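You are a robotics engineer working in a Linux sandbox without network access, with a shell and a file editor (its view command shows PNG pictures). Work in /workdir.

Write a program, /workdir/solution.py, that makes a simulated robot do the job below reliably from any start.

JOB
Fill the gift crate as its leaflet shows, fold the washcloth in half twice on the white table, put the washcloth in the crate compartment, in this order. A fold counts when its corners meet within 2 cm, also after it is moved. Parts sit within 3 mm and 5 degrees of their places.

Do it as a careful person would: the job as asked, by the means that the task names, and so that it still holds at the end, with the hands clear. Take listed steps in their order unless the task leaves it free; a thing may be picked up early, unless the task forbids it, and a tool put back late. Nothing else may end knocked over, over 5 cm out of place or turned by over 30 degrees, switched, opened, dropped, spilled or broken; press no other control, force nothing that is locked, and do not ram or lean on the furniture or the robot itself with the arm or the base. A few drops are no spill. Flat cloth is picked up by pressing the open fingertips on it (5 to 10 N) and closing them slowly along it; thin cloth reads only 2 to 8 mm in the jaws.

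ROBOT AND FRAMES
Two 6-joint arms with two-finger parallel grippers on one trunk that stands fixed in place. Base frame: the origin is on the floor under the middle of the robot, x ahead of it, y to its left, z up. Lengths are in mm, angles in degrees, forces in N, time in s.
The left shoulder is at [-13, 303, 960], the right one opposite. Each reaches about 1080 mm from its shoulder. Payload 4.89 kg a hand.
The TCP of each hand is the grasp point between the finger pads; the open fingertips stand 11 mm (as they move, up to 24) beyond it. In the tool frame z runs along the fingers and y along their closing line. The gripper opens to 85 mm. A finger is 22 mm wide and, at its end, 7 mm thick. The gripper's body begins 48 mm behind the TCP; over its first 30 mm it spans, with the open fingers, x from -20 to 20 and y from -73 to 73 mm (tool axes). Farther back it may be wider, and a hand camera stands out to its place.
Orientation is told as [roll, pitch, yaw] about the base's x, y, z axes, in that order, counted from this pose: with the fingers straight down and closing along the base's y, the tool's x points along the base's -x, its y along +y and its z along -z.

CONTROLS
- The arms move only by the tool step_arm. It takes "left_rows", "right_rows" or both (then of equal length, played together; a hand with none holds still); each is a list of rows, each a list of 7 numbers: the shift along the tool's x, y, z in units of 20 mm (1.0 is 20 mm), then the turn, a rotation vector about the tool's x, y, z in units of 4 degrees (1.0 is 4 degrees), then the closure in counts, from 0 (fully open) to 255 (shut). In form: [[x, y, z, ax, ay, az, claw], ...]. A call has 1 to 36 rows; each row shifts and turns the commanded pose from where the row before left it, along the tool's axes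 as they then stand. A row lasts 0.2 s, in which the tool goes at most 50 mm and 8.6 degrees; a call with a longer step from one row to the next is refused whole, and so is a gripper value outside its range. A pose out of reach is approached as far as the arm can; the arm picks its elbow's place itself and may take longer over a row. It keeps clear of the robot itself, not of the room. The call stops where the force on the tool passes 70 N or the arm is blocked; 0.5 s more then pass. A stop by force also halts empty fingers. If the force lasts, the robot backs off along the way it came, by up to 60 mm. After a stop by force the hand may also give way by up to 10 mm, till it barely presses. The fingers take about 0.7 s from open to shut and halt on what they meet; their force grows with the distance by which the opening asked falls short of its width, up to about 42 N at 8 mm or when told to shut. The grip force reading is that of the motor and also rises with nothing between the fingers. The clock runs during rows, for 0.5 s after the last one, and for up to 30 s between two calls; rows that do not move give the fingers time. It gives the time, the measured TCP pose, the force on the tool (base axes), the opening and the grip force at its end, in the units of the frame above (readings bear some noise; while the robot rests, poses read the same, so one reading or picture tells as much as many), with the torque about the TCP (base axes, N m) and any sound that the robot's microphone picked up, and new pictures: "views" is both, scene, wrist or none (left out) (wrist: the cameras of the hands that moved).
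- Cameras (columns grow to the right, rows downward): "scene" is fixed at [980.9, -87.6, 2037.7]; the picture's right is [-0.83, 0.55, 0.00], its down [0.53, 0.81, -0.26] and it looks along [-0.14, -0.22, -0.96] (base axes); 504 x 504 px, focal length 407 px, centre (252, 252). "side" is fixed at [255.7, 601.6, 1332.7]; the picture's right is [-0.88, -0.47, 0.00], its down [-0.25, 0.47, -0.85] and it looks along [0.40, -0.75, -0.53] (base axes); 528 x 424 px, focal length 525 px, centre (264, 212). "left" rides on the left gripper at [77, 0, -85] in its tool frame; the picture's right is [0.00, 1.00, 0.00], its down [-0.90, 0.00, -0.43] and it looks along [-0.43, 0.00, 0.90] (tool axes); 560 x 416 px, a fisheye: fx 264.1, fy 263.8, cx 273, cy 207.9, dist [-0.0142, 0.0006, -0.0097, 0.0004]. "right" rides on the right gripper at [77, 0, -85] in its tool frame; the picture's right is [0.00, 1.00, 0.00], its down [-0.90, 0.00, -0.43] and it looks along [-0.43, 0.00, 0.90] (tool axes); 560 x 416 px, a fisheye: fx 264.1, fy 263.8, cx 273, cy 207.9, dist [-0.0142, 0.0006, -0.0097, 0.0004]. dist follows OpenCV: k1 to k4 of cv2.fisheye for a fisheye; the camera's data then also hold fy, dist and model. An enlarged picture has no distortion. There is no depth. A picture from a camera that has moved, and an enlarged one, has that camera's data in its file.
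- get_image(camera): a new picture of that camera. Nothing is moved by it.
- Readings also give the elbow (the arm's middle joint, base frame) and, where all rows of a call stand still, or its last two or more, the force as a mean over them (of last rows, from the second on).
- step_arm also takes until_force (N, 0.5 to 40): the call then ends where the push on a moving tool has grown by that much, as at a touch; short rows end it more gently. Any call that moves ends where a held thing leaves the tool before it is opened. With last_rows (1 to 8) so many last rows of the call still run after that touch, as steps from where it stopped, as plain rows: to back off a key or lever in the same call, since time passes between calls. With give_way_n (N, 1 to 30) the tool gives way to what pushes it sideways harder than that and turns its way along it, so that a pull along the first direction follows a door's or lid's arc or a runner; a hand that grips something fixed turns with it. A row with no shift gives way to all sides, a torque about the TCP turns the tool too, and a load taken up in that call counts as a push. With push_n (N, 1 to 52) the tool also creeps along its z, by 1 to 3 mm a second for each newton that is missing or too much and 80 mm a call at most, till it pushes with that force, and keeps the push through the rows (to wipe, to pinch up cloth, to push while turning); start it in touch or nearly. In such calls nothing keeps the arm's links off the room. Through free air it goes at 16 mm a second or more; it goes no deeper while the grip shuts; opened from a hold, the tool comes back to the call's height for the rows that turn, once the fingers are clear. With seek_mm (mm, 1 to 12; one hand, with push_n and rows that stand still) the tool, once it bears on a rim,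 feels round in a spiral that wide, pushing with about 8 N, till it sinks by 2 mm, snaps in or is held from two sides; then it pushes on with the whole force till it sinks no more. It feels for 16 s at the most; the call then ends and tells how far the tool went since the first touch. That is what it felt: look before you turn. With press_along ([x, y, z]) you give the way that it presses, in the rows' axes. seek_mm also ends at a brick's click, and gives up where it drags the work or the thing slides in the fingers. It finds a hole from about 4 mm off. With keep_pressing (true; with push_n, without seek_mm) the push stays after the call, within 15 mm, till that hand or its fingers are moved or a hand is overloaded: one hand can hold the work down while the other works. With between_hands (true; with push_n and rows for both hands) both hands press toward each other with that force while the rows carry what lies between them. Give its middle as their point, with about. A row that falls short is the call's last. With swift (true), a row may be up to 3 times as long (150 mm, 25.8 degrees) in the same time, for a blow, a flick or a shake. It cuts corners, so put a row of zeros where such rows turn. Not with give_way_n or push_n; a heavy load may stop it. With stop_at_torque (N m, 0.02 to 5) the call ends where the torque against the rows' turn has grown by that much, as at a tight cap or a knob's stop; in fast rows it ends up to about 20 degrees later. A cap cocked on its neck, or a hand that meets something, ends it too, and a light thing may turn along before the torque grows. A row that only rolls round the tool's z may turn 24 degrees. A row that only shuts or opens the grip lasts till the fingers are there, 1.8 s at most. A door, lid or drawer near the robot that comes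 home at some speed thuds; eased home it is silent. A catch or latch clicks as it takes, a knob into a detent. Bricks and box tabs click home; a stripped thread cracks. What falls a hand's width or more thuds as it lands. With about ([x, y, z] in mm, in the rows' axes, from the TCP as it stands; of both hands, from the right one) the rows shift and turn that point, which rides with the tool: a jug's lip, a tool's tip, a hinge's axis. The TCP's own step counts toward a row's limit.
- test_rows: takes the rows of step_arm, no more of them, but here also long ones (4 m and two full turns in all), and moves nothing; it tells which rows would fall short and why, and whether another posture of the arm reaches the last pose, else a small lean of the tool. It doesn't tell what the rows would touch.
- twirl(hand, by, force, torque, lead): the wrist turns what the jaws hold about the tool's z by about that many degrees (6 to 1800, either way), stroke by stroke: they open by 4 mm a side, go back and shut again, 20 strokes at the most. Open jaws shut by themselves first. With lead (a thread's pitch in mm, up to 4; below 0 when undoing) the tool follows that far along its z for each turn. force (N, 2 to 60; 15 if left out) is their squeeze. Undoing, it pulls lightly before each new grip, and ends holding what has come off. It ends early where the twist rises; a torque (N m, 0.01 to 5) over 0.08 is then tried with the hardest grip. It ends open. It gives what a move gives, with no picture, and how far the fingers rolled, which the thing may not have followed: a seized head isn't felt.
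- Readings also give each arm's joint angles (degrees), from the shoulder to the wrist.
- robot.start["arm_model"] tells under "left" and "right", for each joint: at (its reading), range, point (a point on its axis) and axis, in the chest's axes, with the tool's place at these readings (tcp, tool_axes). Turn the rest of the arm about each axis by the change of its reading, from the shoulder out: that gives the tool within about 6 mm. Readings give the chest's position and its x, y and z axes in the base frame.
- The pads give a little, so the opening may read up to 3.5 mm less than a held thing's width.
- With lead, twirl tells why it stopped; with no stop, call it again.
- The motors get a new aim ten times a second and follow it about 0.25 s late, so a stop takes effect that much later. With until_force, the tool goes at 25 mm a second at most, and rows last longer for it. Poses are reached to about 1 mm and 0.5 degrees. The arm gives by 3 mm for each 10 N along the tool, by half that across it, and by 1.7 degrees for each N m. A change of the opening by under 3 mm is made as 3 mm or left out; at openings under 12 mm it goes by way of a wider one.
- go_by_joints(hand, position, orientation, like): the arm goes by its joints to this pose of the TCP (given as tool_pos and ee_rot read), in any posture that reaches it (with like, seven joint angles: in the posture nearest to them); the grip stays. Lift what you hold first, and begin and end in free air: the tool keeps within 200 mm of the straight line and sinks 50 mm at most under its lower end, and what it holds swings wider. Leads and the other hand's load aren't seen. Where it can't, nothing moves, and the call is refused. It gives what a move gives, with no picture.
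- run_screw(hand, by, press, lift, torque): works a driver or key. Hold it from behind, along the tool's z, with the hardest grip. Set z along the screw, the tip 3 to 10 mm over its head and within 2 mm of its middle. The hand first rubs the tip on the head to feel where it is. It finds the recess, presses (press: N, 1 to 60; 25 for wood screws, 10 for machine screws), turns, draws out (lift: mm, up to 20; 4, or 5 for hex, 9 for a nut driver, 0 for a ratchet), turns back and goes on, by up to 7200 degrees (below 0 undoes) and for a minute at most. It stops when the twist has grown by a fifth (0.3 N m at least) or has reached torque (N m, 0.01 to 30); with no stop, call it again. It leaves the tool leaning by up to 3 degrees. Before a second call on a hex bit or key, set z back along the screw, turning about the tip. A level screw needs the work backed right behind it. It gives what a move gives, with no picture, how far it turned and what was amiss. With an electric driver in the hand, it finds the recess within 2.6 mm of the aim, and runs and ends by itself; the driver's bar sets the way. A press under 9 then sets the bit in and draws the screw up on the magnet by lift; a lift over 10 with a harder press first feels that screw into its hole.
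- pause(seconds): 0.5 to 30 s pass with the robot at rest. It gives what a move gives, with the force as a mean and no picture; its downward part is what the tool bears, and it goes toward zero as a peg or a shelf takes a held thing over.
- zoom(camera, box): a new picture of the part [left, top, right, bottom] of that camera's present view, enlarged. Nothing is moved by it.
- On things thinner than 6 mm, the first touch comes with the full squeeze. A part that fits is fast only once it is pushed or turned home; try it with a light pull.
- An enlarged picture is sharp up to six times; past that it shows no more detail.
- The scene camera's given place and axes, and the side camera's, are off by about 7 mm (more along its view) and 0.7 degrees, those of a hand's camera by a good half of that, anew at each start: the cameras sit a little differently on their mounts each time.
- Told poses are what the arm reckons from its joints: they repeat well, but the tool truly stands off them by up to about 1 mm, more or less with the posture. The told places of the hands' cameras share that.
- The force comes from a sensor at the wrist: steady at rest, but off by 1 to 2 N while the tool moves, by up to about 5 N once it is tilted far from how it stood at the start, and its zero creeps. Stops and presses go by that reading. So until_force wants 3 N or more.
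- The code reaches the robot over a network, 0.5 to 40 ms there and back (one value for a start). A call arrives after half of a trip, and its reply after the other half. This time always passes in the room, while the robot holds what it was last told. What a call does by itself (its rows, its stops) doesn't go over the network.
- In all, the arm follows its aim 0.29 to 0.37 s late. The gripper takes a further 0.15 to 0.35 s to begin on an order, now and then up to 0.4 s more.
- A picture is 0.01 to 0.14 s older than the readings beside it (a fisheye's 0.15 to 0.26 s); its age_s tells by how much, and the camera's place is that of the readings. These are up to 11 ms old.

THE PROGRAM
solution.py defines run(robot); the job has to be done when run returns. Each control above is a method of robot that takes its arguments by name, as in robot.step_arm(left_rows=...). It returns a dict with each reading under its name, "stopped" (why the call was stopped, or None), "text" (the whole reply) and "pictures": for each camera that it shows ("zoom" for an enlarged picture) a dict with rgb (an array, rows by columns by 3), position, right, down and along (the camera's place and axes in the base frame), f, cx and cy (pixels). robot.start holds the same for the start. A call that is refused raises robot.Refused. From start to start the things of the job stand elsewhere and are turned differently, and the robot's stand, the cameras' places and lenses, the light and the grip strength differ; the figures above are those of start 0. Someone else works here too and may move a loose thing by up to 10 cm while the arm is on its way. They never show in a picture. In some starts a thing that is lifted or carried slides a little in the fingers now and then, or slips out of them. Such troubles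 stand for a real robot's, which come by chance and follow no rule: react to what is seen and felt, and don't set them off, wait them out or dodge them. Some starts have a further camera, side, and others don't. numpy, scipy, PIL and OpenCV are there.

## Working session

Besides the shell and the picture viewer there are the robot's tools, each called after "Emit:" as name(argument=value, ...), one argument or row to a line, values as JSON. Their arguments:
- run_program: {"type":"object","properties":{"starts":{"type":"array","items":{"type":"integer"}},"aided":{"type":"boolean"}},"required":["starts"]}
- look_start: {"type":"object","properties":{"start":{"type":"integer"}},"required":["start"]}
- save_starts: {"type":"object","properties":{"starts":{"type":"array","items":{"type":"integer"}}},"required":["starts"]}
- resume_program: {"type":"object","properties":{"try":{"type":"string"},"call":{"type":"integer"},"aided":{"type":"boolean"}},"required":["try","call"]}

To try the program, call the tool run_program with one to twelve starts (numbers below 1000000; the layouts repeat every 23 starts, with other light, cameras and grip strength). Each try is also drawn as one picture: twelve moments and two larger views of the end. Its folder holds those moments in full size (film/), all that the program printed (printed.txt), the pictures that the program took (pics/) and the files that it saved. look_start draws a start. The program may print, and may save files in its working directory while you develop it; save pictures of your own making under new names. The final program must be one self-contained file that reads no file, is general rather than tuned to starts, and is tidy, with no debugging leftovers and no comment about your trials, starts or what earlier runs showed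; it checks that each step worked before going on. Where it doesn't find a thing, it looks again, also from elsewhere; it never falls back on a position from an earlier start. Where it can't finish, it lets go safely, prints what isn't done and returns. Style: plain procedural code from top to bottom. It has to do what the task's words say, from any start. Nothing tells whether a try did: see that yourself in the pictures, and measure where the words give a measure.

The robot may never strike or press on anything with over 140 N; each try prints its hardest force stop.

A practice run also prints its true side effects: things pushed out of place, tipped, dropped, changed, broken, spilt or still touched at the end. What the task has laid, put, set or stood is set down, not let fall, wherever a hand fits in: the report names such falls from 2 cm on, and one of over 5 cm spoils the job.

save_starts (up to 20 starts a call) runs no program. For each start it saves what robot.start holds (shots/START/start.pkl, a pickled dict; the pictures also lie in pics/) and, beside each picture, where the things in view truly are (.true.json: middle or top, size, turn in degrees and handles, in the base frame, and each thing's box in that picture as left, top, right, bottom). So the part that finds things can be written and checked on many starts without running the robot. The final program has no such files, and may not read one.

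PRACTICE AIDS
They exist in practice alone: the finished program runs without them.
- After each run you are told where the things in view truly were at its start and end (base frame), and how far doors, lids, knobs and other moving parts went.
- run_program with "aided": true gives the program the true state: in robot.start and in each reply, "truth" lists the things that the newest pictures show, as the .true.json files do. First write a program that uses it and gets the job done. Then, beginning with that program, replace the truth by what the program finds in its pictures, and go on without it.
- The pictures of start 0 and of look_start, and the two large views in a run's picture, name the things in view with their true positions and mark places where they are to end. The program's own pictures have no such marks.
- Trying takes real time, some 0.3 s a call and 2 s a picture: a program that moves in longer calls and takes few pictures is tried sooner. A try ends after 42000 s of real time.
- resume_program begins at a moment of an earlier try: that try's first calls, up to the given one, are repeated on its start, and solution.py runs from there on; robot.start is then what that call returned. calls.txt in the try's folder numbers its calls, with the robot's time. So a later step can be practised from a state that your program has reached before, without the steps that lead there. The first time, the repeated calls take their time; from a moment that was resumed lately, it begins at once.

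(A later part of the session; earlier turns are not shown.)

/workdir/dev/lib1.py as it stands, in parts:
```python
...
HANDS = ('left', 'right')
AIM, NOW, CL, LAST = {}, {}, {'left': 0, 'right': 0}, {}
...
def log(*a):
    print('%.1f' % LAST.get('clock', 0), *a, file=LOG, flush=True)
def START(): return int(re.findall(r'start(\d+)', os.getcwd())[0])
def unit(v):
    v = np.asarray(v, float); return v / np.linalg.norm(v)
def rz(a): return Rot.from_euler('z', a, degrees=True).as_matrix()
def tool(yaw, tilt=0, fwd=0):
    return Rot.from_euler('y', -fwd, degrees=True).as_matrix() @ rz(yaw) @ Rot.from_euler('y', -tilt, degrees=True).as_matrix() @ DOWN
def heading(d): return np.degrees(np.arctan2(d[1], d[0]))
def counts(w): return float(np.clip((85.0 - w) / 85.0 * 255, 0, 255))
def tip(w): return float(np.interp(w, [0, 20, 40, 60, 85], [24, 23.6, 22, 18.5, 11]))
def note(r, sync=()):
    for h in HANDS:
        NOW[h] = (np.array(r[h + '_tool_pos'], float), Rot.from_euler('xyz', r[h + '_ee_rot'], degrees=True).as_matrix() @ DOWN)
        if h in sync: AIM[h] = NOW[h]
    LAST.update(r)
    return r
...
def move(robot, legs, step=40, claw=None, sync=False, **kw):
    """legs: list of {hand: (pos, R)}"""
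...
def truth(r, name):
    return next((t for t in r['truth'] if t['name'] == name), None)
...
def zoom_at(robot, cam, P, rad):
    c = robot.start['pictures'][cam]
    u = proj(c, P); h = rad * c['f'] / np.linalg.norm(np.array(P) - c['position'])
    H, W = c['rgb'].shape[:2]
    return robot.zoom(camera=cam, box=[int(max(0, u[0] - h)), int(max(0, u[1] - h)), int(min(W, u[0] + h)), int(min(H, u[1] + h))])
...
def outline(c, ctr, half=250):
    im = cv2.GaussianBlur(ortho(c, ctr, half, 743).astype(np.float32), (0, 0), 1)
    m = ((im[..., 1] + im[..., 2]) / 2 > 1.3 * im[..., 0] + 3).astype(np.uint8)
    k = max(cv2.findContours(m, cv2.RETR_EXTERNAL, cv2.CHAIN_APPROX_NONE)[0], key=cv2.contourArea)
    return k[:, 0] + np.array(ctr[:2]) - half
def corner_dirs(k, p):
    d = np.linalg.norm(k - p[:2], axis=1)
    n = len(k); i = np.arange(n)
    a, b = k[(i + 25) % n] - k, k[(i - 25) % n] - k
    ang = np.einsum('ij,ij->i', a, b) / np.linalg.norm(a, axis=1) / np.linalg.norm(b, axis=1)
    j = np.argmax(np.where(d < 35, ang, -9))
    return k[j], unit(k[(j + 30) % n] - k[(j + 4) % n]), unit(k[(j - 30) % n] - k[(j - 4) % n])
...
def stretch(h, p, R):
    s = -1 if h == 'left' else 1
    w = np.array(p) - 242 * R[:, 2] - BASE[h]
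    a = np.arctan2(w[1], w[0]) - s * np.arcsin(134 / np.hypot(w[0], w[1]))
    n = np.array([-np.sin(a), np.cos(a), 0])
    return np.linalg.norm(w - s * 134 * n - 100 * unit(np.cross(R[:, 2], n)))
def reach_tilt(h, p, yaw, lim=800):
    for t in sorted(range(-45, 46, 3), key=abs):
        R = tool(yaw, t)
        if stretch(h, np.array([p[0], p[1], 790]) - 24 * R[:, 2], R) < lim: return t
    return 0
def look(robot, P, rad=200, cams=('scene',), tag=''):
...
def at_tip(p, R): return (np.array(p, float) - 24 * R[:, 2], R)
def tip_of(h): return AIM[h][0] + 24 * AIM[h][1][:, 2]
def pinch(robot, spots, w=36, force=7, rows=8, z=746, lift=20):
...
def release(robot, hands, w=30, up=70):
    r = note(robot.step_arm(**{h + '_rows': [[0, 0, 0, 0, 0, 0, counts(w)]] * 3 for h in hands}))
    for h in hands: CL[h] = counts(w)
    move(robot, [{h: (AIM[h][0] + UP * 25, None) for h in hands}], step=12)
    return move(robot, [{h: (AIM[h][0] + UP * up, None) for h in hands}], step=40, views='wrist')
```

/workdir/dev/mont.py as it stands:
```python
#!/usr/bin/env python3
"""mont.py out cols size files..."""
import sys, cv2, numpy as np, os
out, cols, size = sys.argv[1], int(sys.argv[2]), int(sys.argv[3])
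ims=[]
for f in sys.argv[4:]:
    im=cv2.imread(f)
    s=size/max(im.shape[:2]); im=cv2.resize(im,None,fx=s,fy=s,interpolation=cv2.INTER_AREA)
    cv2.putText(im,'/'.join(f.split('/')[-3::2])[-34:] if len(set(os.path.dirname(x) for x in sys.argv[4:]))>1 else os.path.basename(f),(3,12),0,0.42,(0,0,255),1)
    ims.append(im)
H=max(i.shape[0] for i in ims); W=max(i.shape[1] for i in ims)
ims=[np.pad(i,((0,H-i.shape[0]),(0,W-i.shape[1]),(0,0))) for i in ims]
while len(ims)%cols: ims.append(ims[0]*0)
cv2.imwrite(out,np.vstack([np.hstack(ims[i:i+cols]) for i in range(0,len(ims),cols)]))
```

View /workdir/pics/a.png

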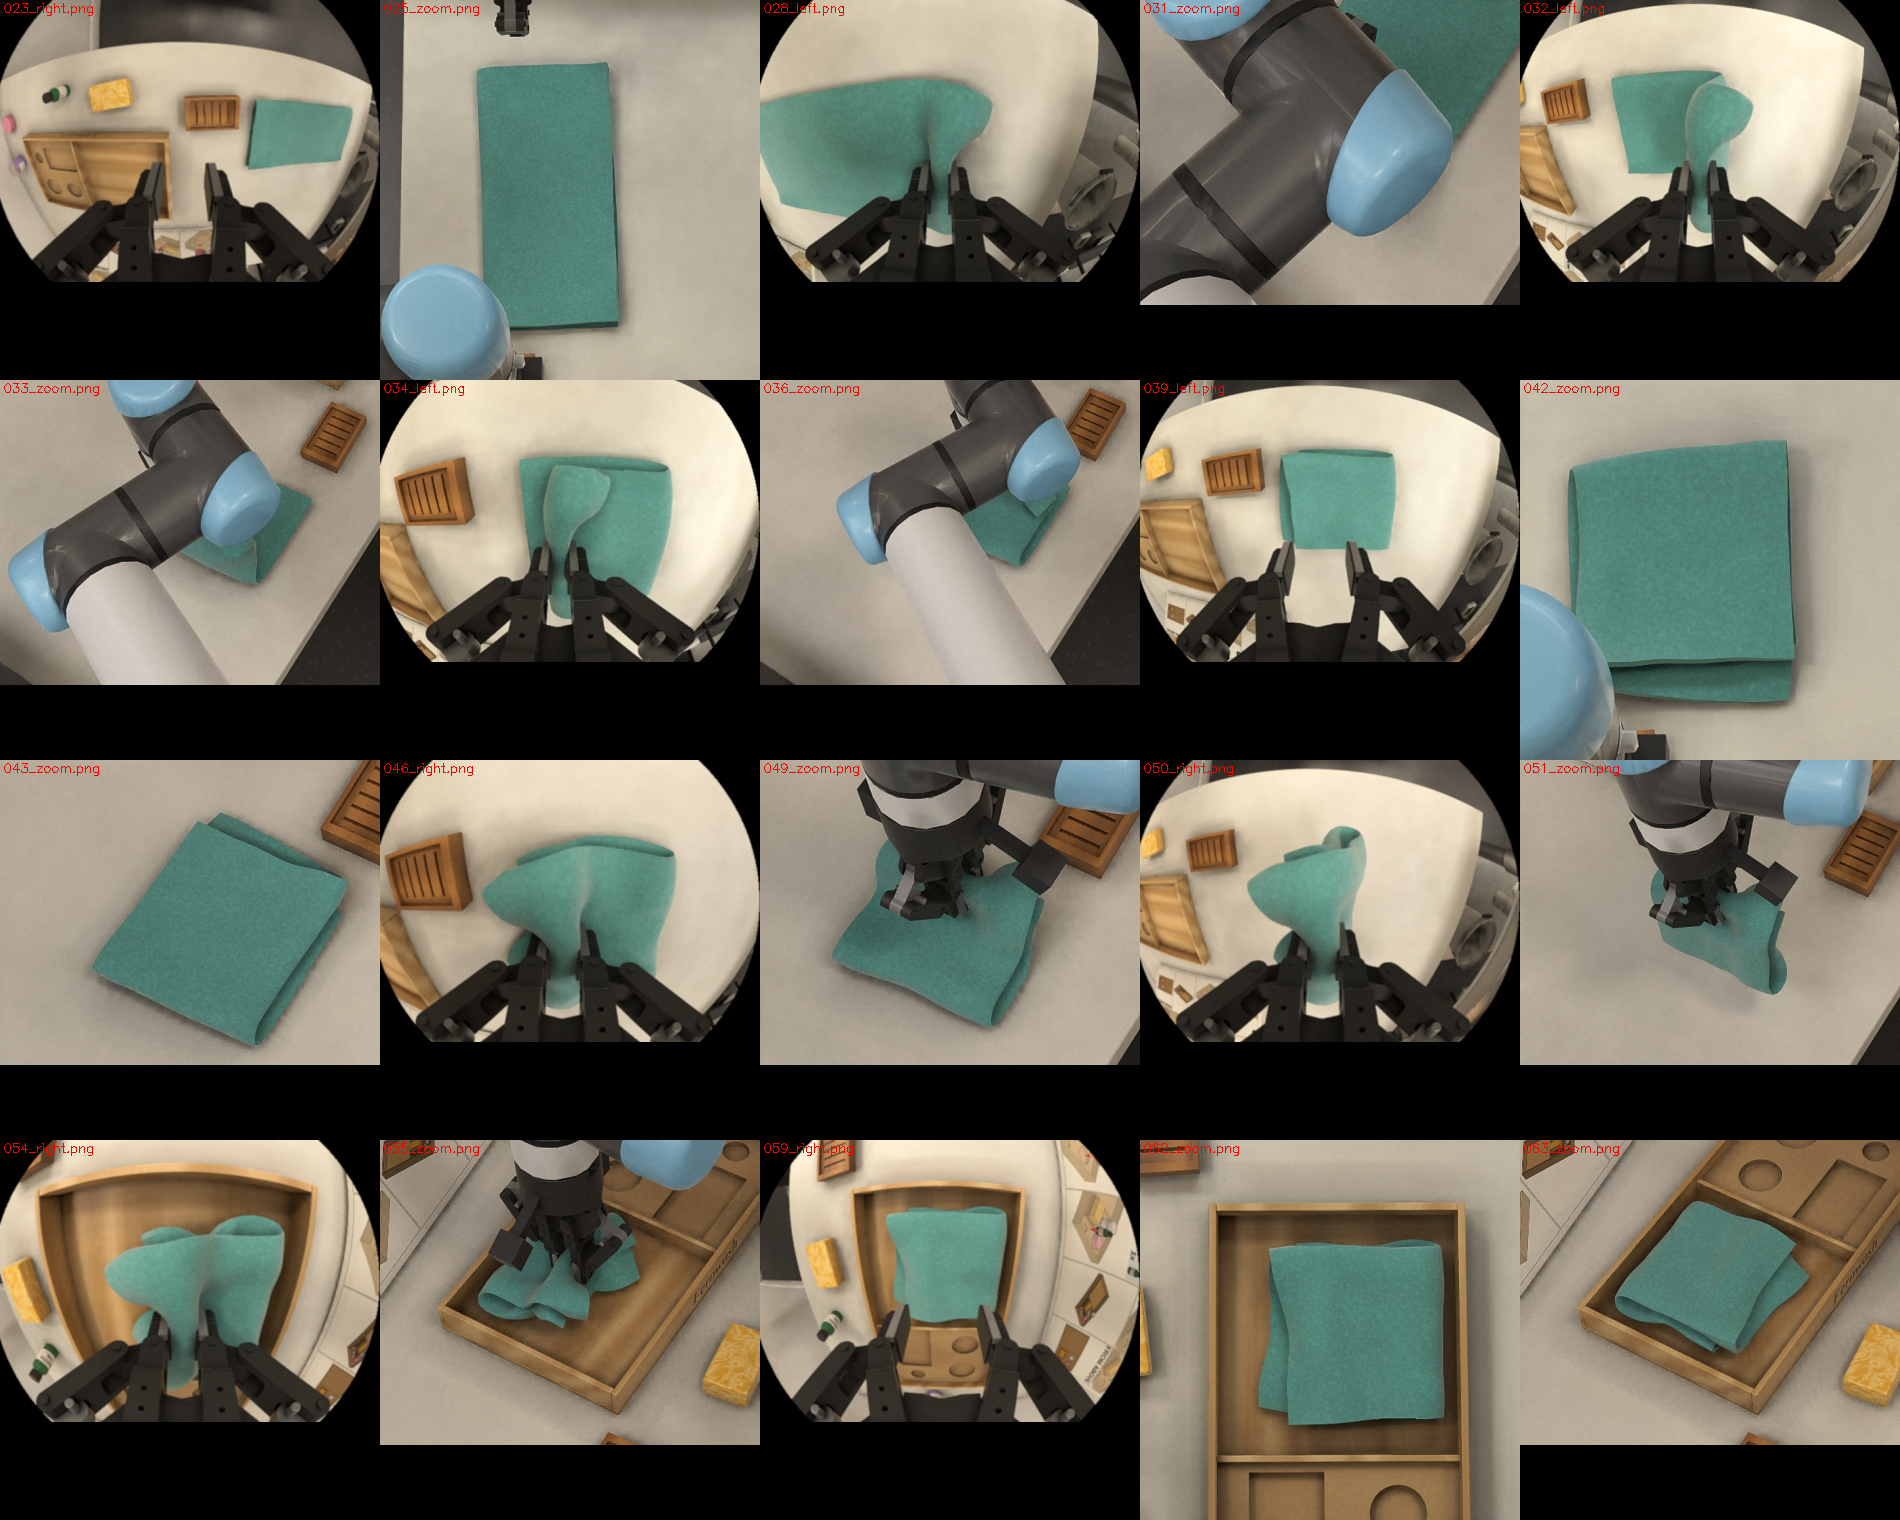

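```bash
cd /workdir/dev; cat >> lib1.py <<'EOF'
def axis_rot(ax, deg): return Rot.from_rotvec(unit(ax) * deg, degrees=True).as_matrix()
def rolled(yaw, tilt, roll): return axis_rot(rz(yaw)[:, 0], roll) @ tool(yaw, tilt)
def best_tilt(h, pts, yaw, rolls, lim=800):
    for t in sorted(range(-45, 46, 3), key=abs):
        if all(stretch(h, *at_tip([p[0], p[1], 800], rolled(yaw, t, r))) < lim for p, r in zip(pts, rolls)): return t
    return 0
def pinch1(robot, h, p, yaw, tilt, roll, w, z, bias=0, force=7, rows=8, lift=20):
    R = rolled(yaw, tilt, roll)
    low = 11 * np.sin(np.radians(abs(tilt))) + (w / 2 + 7) * np.sin(np.radians(abs(roll)))
    P = np.array([p[0], p[1], z + low]) - tip(w) * R[:, 2]
    move(robot, {h: (P + UP * 50, R)}, step=48, claw=counts(w))
    move(robot, {h: (P + UP * 3, R)}, step=25)
    d = R.T @ rz(yaw)[:, 1] * bias * (w - 10) / 2 / rows / 20
    rws = [[0, 0, 0, 0, 0, 0, counts(w)]] * 3 + [[*map(float, d), 0, 0, 0, float(c)] for c in np.linspace(counts(w), counts(10), rows + 1)[1:]] + [[0, 0, 0, 0, 0, 0, 255]] * 4
    r = note(robot.step_arm(**{h + '_rows': rws}, push_n=force, press_along=[float(v) for v in R.T @ -UP], views='wrist'), [h])
    CL[h] = 255
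    log('pinched', h, r[h + '_tool_pos'], r[h + '_force'], r[h + '_grip_width'], r[h + '_grip_force'], r['stopped'])
    return move(robot, {h: (AIM[h][0] + UP * (lift + 4), None)}, step=12, sync=True)
SG = {'left': 1, 'right': -1}
def stage1(robot, yc, shear=0, rt=0, twist=0):
    t = truth(robot.start, 'washcloth'); own = np.array(t['own_corners'])
    x0 = truth(robot.start, 'white table')['top'][0] - 350
    k = outline(zoom_at(robot, 'scene', t['centre'], 200)['pictures']['zoom'], t['centre'])
    spots = {}
    for h, i, j in (('left', 3, 2), ('right', 2, 3)):
        _, a, b = corner_dirs(k, own[i])
        if a @ (own[j] - own[i])[:2] < b @ (own[j] - own[i])[:2]: a, b = b, a
        n = unit(b - a * (a @ b))
        p = own[i][:2] + a * 15 + n * 17
        yaw = heading(a)
        if h == 'left' and yaw > 90: yaw -= 360
        spots[h] = (p, yaw, reach_tilt(h, p, yaw) if h == 'left' else rt)
    move(robot, {h: ([spots[h][0][0] - 60, spots[h][0][1] + (60 if h == 'left' else -120), 950], tool(spots[h][1] / 2)) for h in HANDS}, step=48)
    pinch(robot, spots, 44, rows=5)
    def both(x, z, d, fwd, yc=yc): return {h: at_tip([x, yc + SG[h] * d / 2, z], tool(-90 * SG[h], 0, fwd)) for h in HANDS}
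    d = 246
    move(robot, [{h: (AIM[h][0] + [-20, 0, 120], None) for h in HANDS}, both(x0 + 220, 1015, d, 25)], step=35)
    move(robot, [both(x0 + 190, 975, d, 25), both(x0 + 30, 790, d, 25), both(x0 - 20, 765, d, 25)], step=25)
    own = look(robot, [x0 + 120, yc, 750], tag='laid')
    mid = (own[0] + own[1]) / 2 + [0, shear, 0]; L = mid[0] - 39 - (x0 - 20)
    legs = [both(x0 - 20 + f * L, 745 + z, d, fw, yc + f * (mid[1] - yc)) for f, z, fw in ((0.3, 0.3 * L, 15), (0.6, 0.46 * L, 5), (0.85, 0.25 * L, 5))]
    e = unit(own[0] - own[1])
    end = {h: at_tip([*(mid + SG[h] * d / 2 * e)[:2] - [39 + SG[h] * twist, 0], 755], tool(-90 * SG[h], 0, 5)) for h in HANDS}
    move(robot, legs + [end], step=20, views='wrist')
    release(robot, HANDS)
    move(robot, {'left': ([x0 - 50, yc + 300, 980], tool(-45)), 'right': ([x0 + 30, yc - 200, 930], tool(0))}, step=48)
    own = look(robot, [x0 + 170, yc, 750], tag='fold1')
    log('ERR1', own[3] - own[0], own[2] - own[1])
    return own, x0
def report(tag, own):
    D = own[:, None] - own[None]
    log(tag, (own - own[1]).astype(int).tolist(), 'max2d %.0f max3d %.0f' % (np.linalg.norm(D[..., :2], axis=2).max(), np.linalg.norm(D, axis=2).max()))
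EOF
cat > e6.py <<'EOF'
def run(robot):
    note(robot.start, HANDS)
    A, B = dict(roll=0, bias=0), dict(roll=-10, bias=-1)
    V = [dict(A, sh=-9, rel=0, f2=68, T='ad'), dict(A, sh=-14, rel=0, f2=68, T='be'), dict(B, sh=0, rel=0, f2=68, T='cf'), dict(B, sh=0, rel=45, f2=68, T='da'),
         dict(B, sh=-9, rel=45, f2=68, T='eb'), dict(A, sh=0, rel=45, f2=45, T='fc'), dict(B, sh=-9, rel=0, f2=45, T='ac'), dict(roll=-25, bias=1, sh=0, rel=45, f2=68, T='bd'),
         dict(roll=-25, bias=-1, sh=0, rel=0, f2=50, T='ce'), dict(mid=85, sh=0, T='ab'), dict(mid=60, sh=0, T='ba'), dict(roll=-10, bias=0, sh=-9, rel=30, f2=50, T='ca')][START() // 23]
    log('VAR', V)
    yc = 10
    own, x0 = stage1(robot, yc, V['sh'])
    A, B = own[0], own[1]
    e = unit((A - B)[:2]); f = np.array([e[1], -e[0]]); yaw = heading(f); h = 'right'
    if 'mid' in V:
        p = (A + B)[:2] / 2 - 60 * f + e * 4
        tl = best_tilt(h, [p], yaw, [0])
        pinch1(robot, h, p, yaw, tl, 0, V['mid'], 750, force=9)
        R = AIM[h][1]
        move(robot, {h: at_tip([*p, 880], R)}, step=15, views='wrist')
        look(robot, [*p, 820], 150, cams=('side',), tag='mid')
        move(robot, [{h: at_tip([*(p + e * 15), 855], R)}, {h: at_tip([*(p + e * 100), 785], R)}, {h: at_tip([*(p + e * 120), 765], R)}], step=12, views='wrist')
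    else:
        w, ins = 50, 20
        a, b = A[:2] - V['f2'] * f, B[:2] - V['f2'] * f
        p, q = a - e * ins, b + e * (32 - V['rel'] / 9)
        tl = best_tilt(h, [p, q], yaw, [V['roll'], V['rel']])
        log('tilt', tl)
        pinch1(robot, h, p, yaw, tl, V['roll'], w, 748, V['bias'])
        L = np.linalg.norm(q - p)
        move(robot, [{h: at_tip([*(p + (q - p) * s), z], rolled(yaw, tl, V['roll'] + (V['rel'] - V['roll']) * min(1, s / 0.6)))} for s, z in ((0.3, 745 + 0.33 * L), (0.6, 745 + 0.46 * L), (0.85, 755 + 0.25 * L), (1, 766))], step=18, views='wrist')
    look(robot, [x0 + 170, yc - 70, 750], 120, cams=('side',), tag='over2')
    release(robot, [h], 40)
    move(robot, {h: ([x0, yc - 220, 950], tool(0))}, step=48)
    own = look(robot, [x0 + 170, yc - 70, 750], 120, cams=('scene', 'side'), tag='fold2')
    report('ERR2', own)
    for T in V['T']:
        C = np.median(own, 0)[:2]; dg = unit(e - f)
        s, yw, w = {'a': (92, 135, 85), 'b': (55, 135, 85), 'c': (32, 135, 80), 'd': (92, 0, 85), 'e': (92, 90, 85), 'f': (92, 45, 85)}[T]
        yw = yaw + (yw - 180 if yw > 90 else yw); p = C + dg * s
        tl = best_tilt(h, [p], yw, [0])
        pinch1(robot, h, p, yw, tl, 0, w, 760 if T != 'c' else 750, force=10)
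        z0 = AIM[h][0].copy() - UP * 20
        move(robot, {h: (z0 + UP * (70 if s > 60 else 120), None)}, step=15, views='wrist')
        look(robot, tip_of(h), 130, cams=('side',), tag='up' + T)
        move(robot, {h: (z0 + UP * 6 - [*(dg * (0 if s > 60 else 25)), 0], None)}, step=12)
        release(robot, [h], 70)
        move(robot, {h: ([x0, yc - 220, 950], tool(0))}, step=48)
        own = look(robot, [x0 + 170, yc - 70, 750], 120, cams=('scene',), tag='after' + T)
        report('ERR3' + T, own)
EOF
cat lib1.py e6.py > ../solution.py; python3 -m py_compile ../solution.py
```

```text
(no output)
```

Emit:
run_program(
  starts=[0,23,46,69,92,115,138,161,184,207,230,253],
  aided=true,
)

```text
start 0: the program ran to its end; ended at 94 s after 51 calls; force stops 0; side effects: none; picture: runs/008_start0/film.png
truly, at the start (base frame, mm): bamboo soap dish middle [684.0, -185.0, 750.0], turned 104.0 degrees; honey soap middle [850.0, -731.0, 752.0], turned -32.0 degrees; bath salts jar middle [703.0, -341.0, 768.0], turned 4.0 degrees; pink bath tablet middle [732.0, -722.0, 752.0], turned -116.0 degrees; bath oil vial middle [708.0, -474.0, 772.0], turned 135.0 degrees; washcloth middle [859.0, -31.0, 758.0], its own corners [[918.0, 10.0, 743.0], [956.0, -85.0, 743.0], [727.0, -36.0, 743.0], [871.0, 104.0, 743.0]], 36% lying open; white table top [980.0, -272.0, 740.0], turned -90.0 degrees; crate compartment top [875.0, -388.0, 746.0], turned -90.0 degrees
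truly, at the end (base frame, mm): bamboo soap dish middle [684.0, -185.0, 750.0], turned 104.0 degrees; honey soap middle [850.0, -731.0, 752.0], turned -32.0 degrees; bath salts jar middle [703.0, -341.0, 768.0], turned 4.0 degrees; pink bath tablet middle [732.0, -722.0, 752.0], turned -116.0 degrees; bath oil vial middle [708.0, -474.0, 772.0], turned 135.0 degrees; washcloth middle [777.0, -66.0, 760.0], its own corners [[844.0, -120.0, 751.0], [851.0, -84.0, 746.0], [828.0, -98.0, 743.0], [844.0, -130.0, 743.0]], 24% lying open; white table top [980.0, -272.0, 740.0], turned -90.0 degrees; crate compartment top [875.0, -388.0, 746.0], turned -90.0 degrees; batch card middle [790.0, 390.0, 890.0], turned -87.0 degrees; gift crate middle [875.0, -467.0, 757.0], turned -90.0 degrees

start 23: the program ran to its end; ended at 97 s after 51 calls; force stops 0; side effects: none; picture: runs/008_start23/film.png
truly, at the start (base frame, mm): bamboo soap dish middle [684.0, -185.0, 750.0], turned 104.0 degrees; honey soap middle [850.0, -731.0, 752.0], turned -32.0 degrees; bath salts jar middle [703.0, -341.0, 768.0], turned 4.0 degrees; pink bath tablet middle [732.0, -722.0, 752.0], turned -116.0 degrees; bath oil vial middle [708.0, -474.0, 772.0], turned 135.0 degrees; washcloth middle [859.0, -31.0, 758.0], its own corners [[918.0, 10.0, 743.0], [956.0, -85.0, 743.0], [727.0, -36.0, 743.0], [871.0, 104.0, 743.0]], 36% lying open; white table top [980.0, -272.0, 740.0], turned -90.0 degrees; crate compartment top [875.0, -388.0, 746.0], turned -90.0 degrees
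truly, at the end (base frame, mm): bamboo soap dish middle [684.0, -185.0, 750.0], turned 104.0 degrees; honey soap middle [850.0, -731.0, 752.0], turned -32.0 degrees; bath salts jar middle [703.0, -341.0, 768.0], turned 4.0 degrees; pink bath tablet middle [732.0, -722.0, 752.0], turned -116.0 degrees; bath oil vial middle [708.0, -474.0, 772.0], turned 135.0 degrees; washcloth middle [792.0, -82.0, 762.0], its own corners [[854.0, -161.0, 752.0], [816.0, -94.0, 742.0], [828.0, -161.0, 751.0], [852.0, -169.0, 743.0]], 24% lying open; white table top [980.0, -272.0, 740.0], turned -90.0 degrees; crate compartment top [875.0, -388.0, 746.0], turned -90.0 degrees; gift crate middle [875.0, -467.0, 757.0], turned -90.0 degrees

start 46: the program ran to its end; ended at 88 s after 51 calls; force stops 0; side effects: none; picture: runs/008_start46/film.png
truly, at the start (base frame, mm): bamboo soap dish middle [684.0, -185.0, 750.0], turned 104.0 degrees; honey soap middle [850.0, -731.0, 752.0], turned -32.0 degrees; bath salts jar middle [703.0, -341.0, 768.0], turned 4.0 degrees; pink bath tablet middle [732.0, -722.0, 752.0], turned -116.0 degrees; bath oil vial middle [708.0, -474.0, 772.0], turned 135.0 degrees; washcloth middle [859.0, -31.0, 758.0], its own corners [[918.0, 10.0, 743.0], [956.0, -85.0, 743.0], [727.0, -36.0, 743.0], [871.0, 104.0, 743.0]], 36% lying open; white table top [980.0, -272.0, 740.0], turned -90.0 degrees; crate compartment top [875.0, -388.0, 746.0], turned -90.0 degrees
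truly, at the end (base frame, mm): bamboo soap dish middle [684.0, -185.0, 750.0], turned 104.0 degrees; honey soap middle [850.0, -731.0, 752.0], turned -32.0 degrees; bath salts jar middle [703.0, -341.0, 768.0], turned 4.0 degrees; pink bath tablet middle [732.0, -722.0, 752.0], turned -116.0 degrees; bath oil vial middle [708.0, -474.0, 772.0], turned 135.0 degrees; washcloth middle [801.0, -97.0, 757.0], its own corners [[858.0, -150.0, 760.0], [849.0, -156.0, 743.0], [854.0, -151.0, 747.0], [856.0, -164.0, 751.0]], 23% lying open; white table top [980.0, -272.0, 740.0], turned -90.0 degrees; crate compartment top [875.0, -388.0, 746.0], turned -90.0 degrees; batch card middle [790.0, 390.0, 890.0], turned -87.0 degrees; gift crate middle [875.0, -467.0, 757.0], turned -90.0 degrees

start 69: the program ran to its end; ended at 93 s after 51 calls; force stops 0; side effects: none; picture: runs/008_start69/film.png
truly, at the start (base frame, mm): bamboo soap dish middle [684.0, -186.0, 750.0], turned 104.0 degrees; honey soap middle [850.0, -732.0, 752.0], turned -32.0 degrees; bath salts jar middle [703.0, -341.0, 768.0], turned 4.0 degrees; pink bath tablet middle [731.0, -722.0, 752.0], turned -116.0 degrees; bath oil vial middle [708.0, -474.0, 772.0], turned 135.0 degrees; washcloth middle [859.0, -31.0, 758.0], its own corners [[918.0, 10.0, 743.0], [956.0, -85.0, 743.0], [727.0, -36.0, 743.0], [871.0, 104.0, 743.0]], 36% lying open; white table top [980.0, -272.0, 740.0], turned -90.0 degrees; crate compartment top [875.0, -388.0, 746.0], turned -90.0 degrees
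truly, at the end (base frame, mm): bamboo soap dish middle [684.0, -186.0, 750.0], turned 104.0 degrees; honey soap middle [850.0, -732.0, 752.0], turned -32.0 degrees; bath salts jar middle [703.0, -341.0, 768.0], turned 4.0 degrees; pink bath tablet middle [731.0, -722.0, 752.0], turned -116.0 degrees; bath oil vial middle [708.0, -474.0, 772.0], turned 135.0 degrees; washcloth middle [781.0, -67.0, 756.0], its own corners [[846.0, -128.0, 756.0], [850.0, -98.0, 743.0], [853.0, -119.0, 747.0], [843.0, -145.0, 743.0]], 25% lying open; white table top [980.0, -272.0, 740.0], turned -90.0 degrees; crate compartment top [875.0, -388.0, 746.0], turned -90.0 degrees; batch card middle [790.0, 390.0, 890.0], turned -87.0 degrees; gift crate middle [875.0, -467.0, 757.0], turned -90.0 degrees

start 92: the program ran to its end; ended at 99 s after 51 calls; force stops 0; side effects: none; picture: runs/008_start92/film.png
truly, at the start (base frame, mm): bamboo soap dish middle [684.0, -186.0, 750.0], turned 104.0 degrees; honey soap middle [850.0, -732.0, 752.0], turned -32.0 degrees; bath salts jar middle [703.0, -341.0, 768.0], turned 4.0 degrees; pink bath tablet middle [731.0, -722.0, 752.0], turned -116.0 degrees; bath oil vial middle [708.0, -474.0, 772.0], turned 135.0 degrees; washcloth middle [859.0, -31.0, 758.0], its own corners [[918.0, 10.0, 743.0], [956.0, -85.0, 743.0], [727.0, -36.0, 743.0], [871.0, 104.0, 743.0]], 36% lying open; white table top [980.0, -272.0, 740.0], turned -90.0 degrees; crate compartment top [875.0, -388.0, 746.0], turned -90.0 degrees
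truly, at the end (base frame, mm): bamboo soap dish middle [681.0, -188.0, 750.0], turned 108.0 degrees; honey soap middle [850.0, -732.0, 752.0], turned -32.0 degrees; bath salts jar middle [703.0, -341.0, 768.0], turned 4.0 degrees; pink bath tablet middle [731.0, -722.0, 752.0], turned -116.0 degrees; bath oil vial middle [708.0, -474.0, 772.0], turned 135.0 degrees; washcloth middle [763.0, -96.0, 759.0], its own corners [[810.0, -162.0, 774.0], [823.0, -150.0, 743.0], [840.0, -168.0, 743.0], [746.0, -130.0, 767.0]], 24% lying open; white table top [980.0, -272.0, 740.0], turned -90.0 degrees; crate compartment top [875.0, -388.0, 746.0], turned -90.0 degrees; batch card middle [790.0, 390.0, 890.0], turned -87.0 degrees; gift crate middle [875.0, -467.0, 757.0], turned -90.0 degrees

start 115: the program ran to its end; ended at 94 s after 51 calls; force stops 0; side effects: none; picture: runs/008_start115/film.png
truly, at the start (base frame, mm): bamboo soap dish middle [684.0, -185.0, 750.0], turned 104.0 degrees; honey soap middle [850.0, -731.0, 752.0], turned -32.0 degrees; bath salts jar middle [703.0, -341.0, 768.0], turned 4.0 degrees; pink bath tablet middle [732.0, -722.0, 752.0], turned -116.0 degrees; bath oil vial middle [708.0, -474.0, 772.0], turned 135.0 degrees; washcloth middle [859.0, -31.0, 758.0], its own corners [[918.0, 10.0, 743.0], [956.0, -85.0, 743.0], [727.0, -36.0, 743.0], [871.0, 104.0, 743.0]], 36% lying open; white table top [980.0, -272.0, 740.0], turned -90.0 degrees; crate compartment top [875.0, -388.0, 746.0], turned -90.0 degrees
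truly, at the end (base frame, mm): bamboo soap dish middle [684.0, -185.0, 750.0], turned 104.0 degrees; honey soap middle [850.0, -731.0, 752.0], turned -32.0 degrees; bath salts jar middle [703.0, -341.0, 768.0], turned 4.0 degrees; pink bath tablet middle [732.0, -722.0, 752.0], turned -116.0 degrees; bath oil vial middle [708.0, -474.0, 772.0], turned 135.0 degrees; washcloth middle [774.0, -70.0, 762.0], its own corners [[828.0, -122.0, 743.0], [798.0, -72.0, 743.0], [800.0, -72.0, 758.0], [812.0, -90.0, 743.0]], 25% lying open; white table top [980.0, -272.0, 740.0], turned -90.0 degrees; crate compartment top [875.0, -388.0, 746.0], turned -90.0 degrees; batch card middle [790.0, 390.0, 890.0], turned -87.0 degrees; gift crate middle [875.0, -467.0, 757.0], turned -90.0 degrees

start 138: the program ran to its end; ended at 92 s after 51 calls; force stops 0; side effects: none; picture: runs/008_start138/film.png
truly, at the start (base frame, mm): bamboo soap dish middle [684.0, -186.0, 750.0], turned 104.0 degrees; honey soap middle [850.0, -732.0, 752.0], turned -32.0 degrees; bath salts jar middle [703.0, -341.0, 768.0], turned 4.0 degrees; pink bath tablet middle [731.0, -722.0, 752.0], turned -116.0 degrees; bath oil vial middle [708.0, -474.0, 772.0], turned 135.0 degrees; washcloth middle [859.0, -31.0, 758.0], its own corners [[918.0, 10.0, 743.0], [956.0, -85.0, 743.0], [727.0, -36.0, 743.0], [871.0, 104.0, 743.0]], 36% lying open; white table top [980.0, -272.0, 740.0], turned -90.0 degrees; crate compartment top [875.0, -388.0, 746.0], turned -90.0 degrees
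truly, at the end (base frame, mm): bamboo soap dish middle [684.0, -186.0, 750.0], turned 104.0 degrees; honey soap middle [850.0, -732.0, 752.0], turned -32.0 degrees; bath salts jar middle [703.0, -341.0, 768.0], turned 4.0 degrees; pink bath tablet middle [731.0, -722.0, 752.0], turned -116.0 degrees; bath oil vial middle [708.0, -474.0, 772.0], turned 135.0 degrees; washcloth middle [797.0, -102.0, 755.0], its own corners [[866.0, -163.0, 750.0], [828.0, -156.0, 743.0], [851.0, -167.0, 745.0], [865.0, -177.0, 744.0]], 28% lying open; white table top [980.0, -272.0, 740.0], turned -90.0 degrees; crate compartment top [875.0, -388.0, 746.0], turned -90.0 degrees; gift crate middle [875.0, -467.0, 757.0], turned -90.0 degrees

start 161: the program ran to its end; ended at 93 s after 51 calls; force stops 0; side effects: none; picture: runs/008_start161/film.png
truly, at the start (base frame, mm): bamboo soap dish middle [684.0, -185.0, 750.0], turned 104.0 degrees; honey soap middle [850.0, -731.0, 752.0], turned -32.0 degrees; bath salts jar middle [703.0, -341.0, 768.0], turned 4.0 degrees; pink bath tablet middle [732.0, -722.0, 752.0], turned -116.0 degrees; bath oil vial middle [708.0, -474.0, 772.0], turned 135.0 degrees; washcloth middle [859.0, -31.0, 758.0], its own corners [[918.0, 10.0, 743.0], [956.0, -85.0, 743.0], [727.0, -36.0, 743.0], [871.0, 104.0, 743.0]], 36% lying open; white table top [980.0, -272.0, 740.0], turned -90.0 degrees; crate compartment top [875.0, -388.0, 746.0], turned -90.0 degrees
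truly, at the end (base frame, mm): bamboo soap dish middle [684.0, -185.0, 750.0], turned 104.0 degrees; honey soap middle [850.0, -731.0, 752.0], turned -32.0 degrees; bath salts jar middle [703.0, -341.0, 768.0], turned 4.0 degrees; pink bath tablet middle [732.0, -722.0, 752.0], turned -116.0 degrees; bath oil vial middle [708.0, -474.0, 772.0], turned 135.0 degrees; washcloth middle [798.0, -75.0, 760.0], its own corners [[863.0, -8.0, 743.0], [836.0, -118.0, 743.0], [874.0, -155.0, 743.0], [772.0, -111.0, 743.0]], 26% lying open; white table top [980.0, -272.0, 740.0], turned -90.0 degrees; crate compartment top [875.0, -388.0, 746.0], turned -90.0 degrees; batch card middle [790.0, 390.0, 890.0], turned -87.0 degrees; gift crate middle [875.0, -467.0, 757.0], turned -90.0 degrees

start 184: the program ran to its end; ended at 106 s after 51 calls; force stops 0; side effects: none; picture: runs/008_start184/film.png
truly, at the start (base frame, mm): bamboo soap dish middle [684.0, -185.0, 750.0], turned 104.0 degrees; honey soap middle [850.0, -731.0, 752.0], turned -32.0 degrees; bath salts jar middle [703.0, -341.0, 768.0], turned 4.0 degrees; pink bath tablet middle [732.0, -722.0, 752.0], turned -116.0 degrees; bath oil vial middle [708.0, -474.0, 772.0], turned 135.0 degrees; washcloth middle [859.0, -31.0, 758.0], its own corners [[918.0, 10.0, 743.0], [956.0, -85.0, 743.0], [727.0, -36.0, 743.0], [871.0, 104.0, 743.0]], 36% lying open; white table top [980.0, -272.0, 740.0], turned -90.0 degrees; crate compartment top [875.0, -388.0, 746.0], turned -90.0 degrees
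truly, at the end (base frame, mm): bamboo soap dish middle [684.0, -185.0, 750.0], turned 104.0 degrees; honey soap middle [850.0, -731.0, 752.0], turned -32.0 degrees; bath salts jar middle [703.0, -341.0, 768.0], turned 4.0 degrees; pink bath tablet middle [732.0, -722.0, 752.0], turned -116.0 degrees; bath oil vial middle [708.0, -474.0, 772.0], turned 135.0 degrees; washcloth middle [809.0, -77.0, 755.0], its own corners [[877.0, -110.0, 760.0], [876.0, -129.0, 743.0], [874.0, -130.0, 749.0], [879.0, -134.0, 755.0]], 25% lying open; white table top [980.0, -272.0, 740.0], turned -90.0 degrees; crate compartment top [875.0, -388.0, 746.0], turned -90.0 degrees; batch card middle [790.0, 390.0, 890.0], turned -87.0 degrees; gift crate middle [875.0, -467.0, 757.0], turned -90.0 degrees

start 207: the program ran to its end; ended at 104 s after 53 calls; force stops 0; side effects: none; picture: runs/008_start207/film.png
truly, at the start (base frame, mm): bamboo soap dish middle [684.0, -186.0, 750.0], turned 104.0 degrees; honey soap middle [850.0, -732.0, 752.0], turned -32.0 degrees; bath salts jar middle [703.0, -341.0, 768.0], turned 4.0 degrees; pink bath tablet middle [731.0, -722.0, 752.0], turned -116.0 degrees; bath oil vial middle [708.0, -474.0, 772.0], turned 135.0 degrees; washcloth middle [859.0, -31.0, 758.0], its own corners [[918.0, 10.0, 743.0], [956.0, -85.0, 743.0], [727.0, -36.0, 743.0], [871.0, 104.0, 743.0]], 36% lying open; white table top [980.0, -272.0, 740.0], turned -90.0 degrees; crate compartment top [875.0, -388.0, 746.0], turned -90.0 degrees
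truly, at the end (base frame, mm): bamboo soap dish middle [684.0, -186.0, 750.0], turned 104.0 degrees; honey soap middle [850.0, -732.0, 752.0], turned -32.0 degrees; bath salts jar middle [703.0, -341.0, 768.0], turned 4.0 degrees; pink bath tablet middle [731.0, -722.0, 752.0], turned -116.0 degrees; bath oil vial middle [708.0, -474.0, 772.0], turned 135.0 degrees; washcloth middle [787.0, 87.0, 754.0], its own corners [[862.0, 33.0, 743.0], [863.0, 24.0, 745.0], [860.0, 18.0, 749.0], [863.0, 63.0, 743.0]], 27% lying open; white table top [980.0, -272.0, 740.0], turned -90.0 degrees; crate compartment top [875.0, -388.0, 746.0], turned -90.0 degrees; batch card middle [790.0, 390.0, 890.0], turned -87.0 degrees; gift crate middle [875.0, -467.0, 757.0], turned -90.0 degrees

start 230: the program ran to its end; ended at 97 s after 53 calls; force stops 0; side effects: none; picture: runs/008_start230/film.png
truly, at the start (base frame, mm): bamboo soap dish middle [684.0, -186.0, 750.0], turned 104.0 degrees; honey soap middle [850.0, -732.0, 752.0], turned -32.0 degrees; bath salts jar middle [703.0, -341.0, 768.0], turned 4.0 degrees; pink bath tablet middle [731.0, -722.0, 752.0], turned -116.0 degrees; bath oil vial middle [708.0, -474.0, 772.0], turned 135.0 degrees; washcloth middle [859.0, -31.0, 758.0], its own corners [[918.0, 10.0, 743.0], [956.0, -85.0, 743.0], [727.0, -36.0, 743.0], [871.0, 104.0, 743.0]], 36% lying open; white table top [980.0, -272.0, 740.0], turned -90.0 degrees; crate compartment top [875.0, -388.0, 746.0], turned -90.0 degrees
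truly, at the end (base frame, mm): bamboo soap dish middle [684.0, -186.0, 750.0], turned 104.0 degrees; honey soap middle [850.0, -732.0, 752.0], turned -32.0 degrees; bath salts jar middle [703.0, -341.0, 768.0], turned 4.0 degrees; pink bath tablet middle [731.0, -722.0, 752.0], turned -116.0 degrees; bath oil vial middle [708.0, -474.0, 772.0], turned 135.0 degrees; washcloth middle [802.0, 67.0, 759.0], its own corners [[862.0, 12.0, 743.0], [879.0, -1.0, 743.0], [884.0, 0.0, 749.0], [819.0, 18.0, 748.0]], 25% lying open; white table top [980.0, -272.0, 740.0], turned -90.0 degrees; crate compartment top [875.0, -388.0, 746.0], turned -90.0 degrees; batch card middle [790.0, 390.0, 890.0], turned -87.0 degrees; gift crate middle [875.0, -467.0, 757.0], turned -90.0 degrees

start 253: the program ran to its end; ended at 94 s after 51 calls; force stops 0; side effects: none; picture: runs/008_start253/film.png
truly, at the start (base frame, mm): bamboo soap dish middle [684.0, -185.0, 750.0], turned 104.0 degrees; honey soap middle [850.0, -731.0, 752.0], turned -32.0 degrees; bath salts jar middle [703.0, -341.0, 768.0], turned 4.0 degrees; pink bath tablet middle [732.0, -722.0, 752.0], turned -116.0 degrees; bath oil vial middle [708.0, -474.0, 772.0], turned 135.0 degrees; washcloth middle [859.0, -31.0, 758.0], its own corners [[918.0, 10.0, 743.0], [956.0, -85.0, 743.0], [727.0, -36.0, 743.0], [871.0, 104.0, 743.0]], 36% lying open; white table top [980.0, -272.0, 740.0], turned -90.0 degrees; crate compartment top [875.0, -388.0, 746.0], turned -90.0 degrees
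truly, at the end (base frame, mm): bamboo soap dish middle [684.0, -185.0, 750.0], turned 104.0 degrees; honey soap middle [850.0, -731.0, 752.0], turned -32.0 degrees; bath salts jar middle [703.0, -341.0, 768.0], turned 4.0 degrees; pink bath tablet middle [732.0, -722.0, 752.0], turned -116.0 degrees; bath oil vial middle [708.0, -474.0, 772.0], turned 135.0 degrees; washcloth middle [811.0, -81.0, 754.0], its own corners [[881.0, -148.0, 755.0], [881.0, -128.0, 743.0], [875.0, -140.0, 745.0], [883.0, -153.0, 747.0]], 26% lying open; white table top [980.0, -272.0, 740.0], turned -90.0 degrees; crate compartment top [875.0, -388.0, 746.0], turned -90.0 degrees; batch card middle [790.0, 390.0, 890.0], turned -87.0 degrees; gift crate middle [875.0, -467.0, 757.0], turned -90.0 degrees
```

```bash
cd /workdir; for s in 0 23 46 69 92 115 138 161 184 207 230 253; do echo == $s; grep -E "VAR|ERR|pinched|!!" runs/008_start$s/log.txt | tail -n +1 | sed -E 's/pinched (left|right) \[[^]]*\] \[[^]]*\] ([0-9.]+) .*/P \2/' | cut -d' ' -f2- | cut -c1-130 | tr '\n' ';'; echo; done
```

```text
== 0
VAR {'roll': 0, 'bias': 0, 'sh': -9, 'rel': 0, 'f2': 68, 'T': 'ad'};P 4.4;P 4.1;ERR1 [  4. -11.  13.] [-6. -8. 13.];P 9.9;ERR2 [[-1, -28, 17], [0, 0, 0], [-4, -9, 4], [2, -36, 4]] max2d 36 max3d 36;P 15.3;ERR3a [[2, -24, 13], [0, 0, 0], [-4, -9, 2], [2, -32, 0]] max2d 32 max3d 32;P 19.0;ERR3d [[-7, -36, 5], [0, 0, 0], [-23, -14, -3], [-7, -46, -3]] max2d 47 max3d 47;
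== 23
VAR {'roll': 0, 'bias': 0, 'sh': -14, 'rel': 0, 'f2': 68, 'T': 'be'};P 4.9;P 4.3;ERR1 [ 11. -17.  13.] [ -8. -16.  12.];P 10.5;ERR2 [[-5, -27, 17], [0, 0, 0], [-6, -16, 4], [4, -34, 6]] max2d 34 max3d 35;P 14.9;ERR3b [[40, -51, 29], [0, 0, 0], [36, -39, 15], [44, -55, 21]] max2d 70 max3d 73;P 24.0;ERR3e [[38, -67, 10], [0, 0, 0], [12, -67, 9], [36, -75, 1]] max2d 83 max3d 83;
== 46
VAR {'roll': -10, 'bias': -1, 'sh': 0, 'rel': 0, 'f2': 68, 'T': 'cf'};P 4.8;P 4.4;ERR1 [-2. -2. 13.] [-1.  0. 13.];P 9.6;ERR2 [[-1, 6, 18], [0, 0, 0], [1, 0, 6], [-3, -10, 13]] max2d 16 max3d 19;P 16.0;ERR3c [[1, 5, 21], [0, 0, 0], [2, 2, 6], [1, -9, 10]] max2d 14 max3d 22;P 20.8;ERR3f [[9, 6, 17], [0, 0, 0], [5, 5, 4], [7, -8, 8]] max2d 14 max3d 20;
== 69
VAR {'roll': -10, 'bias': -1, 'sh': 0, 'rel': 45, 'f2': 68, 'T': 'da'};P 4.5;P 4.5;ERR1 [-1. -1. 13.] [-2. -1. 14.];P 9.6;ERR2 [[-6, -16, 16], [0, 0, 0], [0, 0, 6], [-9, -31, 3]] max2d 32 max3d 32;P 15.7;ERR3d [[-7, -13, 13], [0, 0, 0], [2, 5, 5], [-8, -26, 2]] max2d 33 max3d 33;P 15.2;ERR3a [[-4, -30, 13], [0, 0, 0], [3, -21, 4], [-7, -47, 0]] max2d 48 max3d 48;
== 92
VAR {'roll': -10, 'bias': -1, 'sh': -9, 'rel': 45, 'f2': 68, 'T': 'eb'};P 3.6;P 4.3;ERR1 [-64. -48.  17.] [ -3. -18.  26.];P 7.6;ERR2 [[-27, 3, 44], [0, 0, 0], [16, -14, 1], [-75, 23, 10]] max2d 98 max3d 99;P 23.2;ERR3e [[10, 1, 22], [0, 0, 0], [15, -20, 0], [-49, 33, 31]] max2d 83 max3d 89;P 23.9;ERR3b [[-13, -12, 31], [0, 0, 0], [17, -18, 0], [-77, 20, 24]] max2d 101 max3d 104;
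== 115
VAR {'roll': 0, 'bias': 0, 'sh': 0, 'rel': 45, 'f2': 45, 'T': 'fc'};P 4.4;P 4.4;ERR1 [-3. -5. 13.] [-1. -2. 14.];P 12.7;ERR2 [[-5, -20, 19], [0, 0, 0], [2, -3, 6], [-8, -31, 12]] max2d 32 max3d 34;P 13.3;ERR3f [[-36, 14, 6], [0, 0, 0], [-58, 46, 4], [-62, 10, 8]] max2d 74 max3d 74;P 21.2;ERR3c [[30, -50, 0], [0, 0, 0], [2, 0, 15], [14, -18, 0]] max2d 58 max3d 59;
== 138
VAR {'roll': -10, 'bias': -1, 'sh': -9, 'rel': 0, 'f2': 45, 'T': 'ac'};P 4.5;P 3.9;ERR1 [  6. -12.  13.] [ -4. -10.  12.];P 6.7;ERR2 [[1, -13, 20], [0, 0, 0], [-3, -10, 4], [5, -24, 6]] max2d 25 max3d 25;P 12.9;ERR3a [[22, -12, 12], [0, 0, 0], [13, -11, 0], [20, -22, 0]] max2d 30 max3d 30;P 13.7;ERR3c [[38, -7, 7], [0, 0, 0], [23, -11, 2], [37, -21, 1]] max2d 43 max3d 43;
== 161
VAR {'roll': -25, 'bias': 1, 'sh': 0, 'rel': 45, 'f2': 68, 'T': 'bd'};P 0.0;P 4.0;ERR1 [ -88. -192.    6.] [-24. -51.   3.];P 0.0;ERR2 [[-1, 176, 0], [0, 0, 0], [-24, -52, 3], [-90, -19, 4]] max2d 229 max3d 229;P 7.2;ERR3b [[29, 186, 0], [0, 0, 0], [32, -46, 0], [-58, 5, 0]] max2d 232 max3d 232;P 18.4;ERR3d [[27, 110, 0], [0, 0, 0], [38, -37, 0], [-64, 7, 0]] max2d 147 max3d 147;
== 184
VAR {'roll': -25, 'bias': -1, 'sh': 0, 'rel': 0, 'f2': 50, 'T': 'ce'};P 4.8;P 4.4;ERR1 [ 0. -2. 14.] [-1. -1. 14.];P 7.1;ERR2 [[-2, 13, 18], [0, 0, 0], [1, -1, 6], [3, -3, 15]] max2d 17 max3d 22;P 10.0;ERR3c [[4, 16, 28], [0, 0, 0], [0, -1, 16], [2, -6, 23]] max2d 22 max3d 32;P 21.9;ERR3e [[1, 19, 17], [0, 0, 0], [-2, -1, 6], [3, -5, 12]] max2d 24 max3d 26;
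== 207
VAR {'mid': 85, 'sh': 0, 'T': 'ab'};P 4.4;P 4.4;ERR1 [-1. -2. 13.] [-1. -1. 13.];P 10.9;ERR2 [[2, 11, -2], [0, 0, 0], [3, -7, 6], [1, 40, -3]] max2d 47 max3d 48;P 14.8;ERR3a [[2, 11, -2], [0, 0, 0], [0, -7, 6], [4, 46, -2]] max2d 53 max3d 54;P 17.2;ERR3b [[-1, 9, -2], [0, 0, 0], [-3, -6, 4], [0, 39, -2]] max2d 45 max3d 45;
== 230
VAR {'mid': 60, 'sh': 0, 'T': 'ba'};P 4.8;P 4.8;ERR1 [ 1. -4. 15.] [-1. -1. 13.];P 12.6;   !! ['right hand out of reach, approached as far as the arm can: row 2 (row 2: joint 3 at its end (1 is at the shoulder); short ;ERR2 [[-5, 18, 0], [0, 0, 0], [7, -1, 11], [3, 65, 0]] max2d 66 max3d 67;P 15.9;ERR3b [[-12, 13, -3], [0, 0, 0], [8, 0, 12], [-22, 48, -19]] max2d 57 max3d 65;P 22.9;ERR3a [[-17, 13, 0], [0, 0, 0], [5, 1, 6], [-60, 19, 5]] max2d 67 max3d 67;
== 253
VAR {'roll': -10, 'bias': 0, 'sh': -9, 'rel': 30, 'f2': 50, 'T': 'ca'};P 4.8;P 4.8;ERR1 [  7. -13.  13.] [ -4. -11.  12.];P 7.1;ERR2 [[-6, -26, 17], [0, 0, 0], [-3, -11, 4], [1, -29, 6]] max2d 29 max3d 32;P 15.5;ERR3c [[1, -19, 12], [0, 0, 0], [-6, -12, 2], [3, -27, 3]] max2d 27 max3d 27;P 18.1;ERR3a [[0, -20, 12], [0, 0, 0], [-6, -12, 2], [2, -25, 4]] max2d 25 max3d 25;
```

```bash
cd /workdir; p() { ls runs/008_start$1/pics/*.png | tail -n +5 | sed -n "$2"; }; dev/mont.py pics/a.png 5 340 $(p 46 '12,20p') $(p 253 '14p') $(p 161 '1,3p')  $(p 92 '2,3p')
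```

```text
(no output)
```

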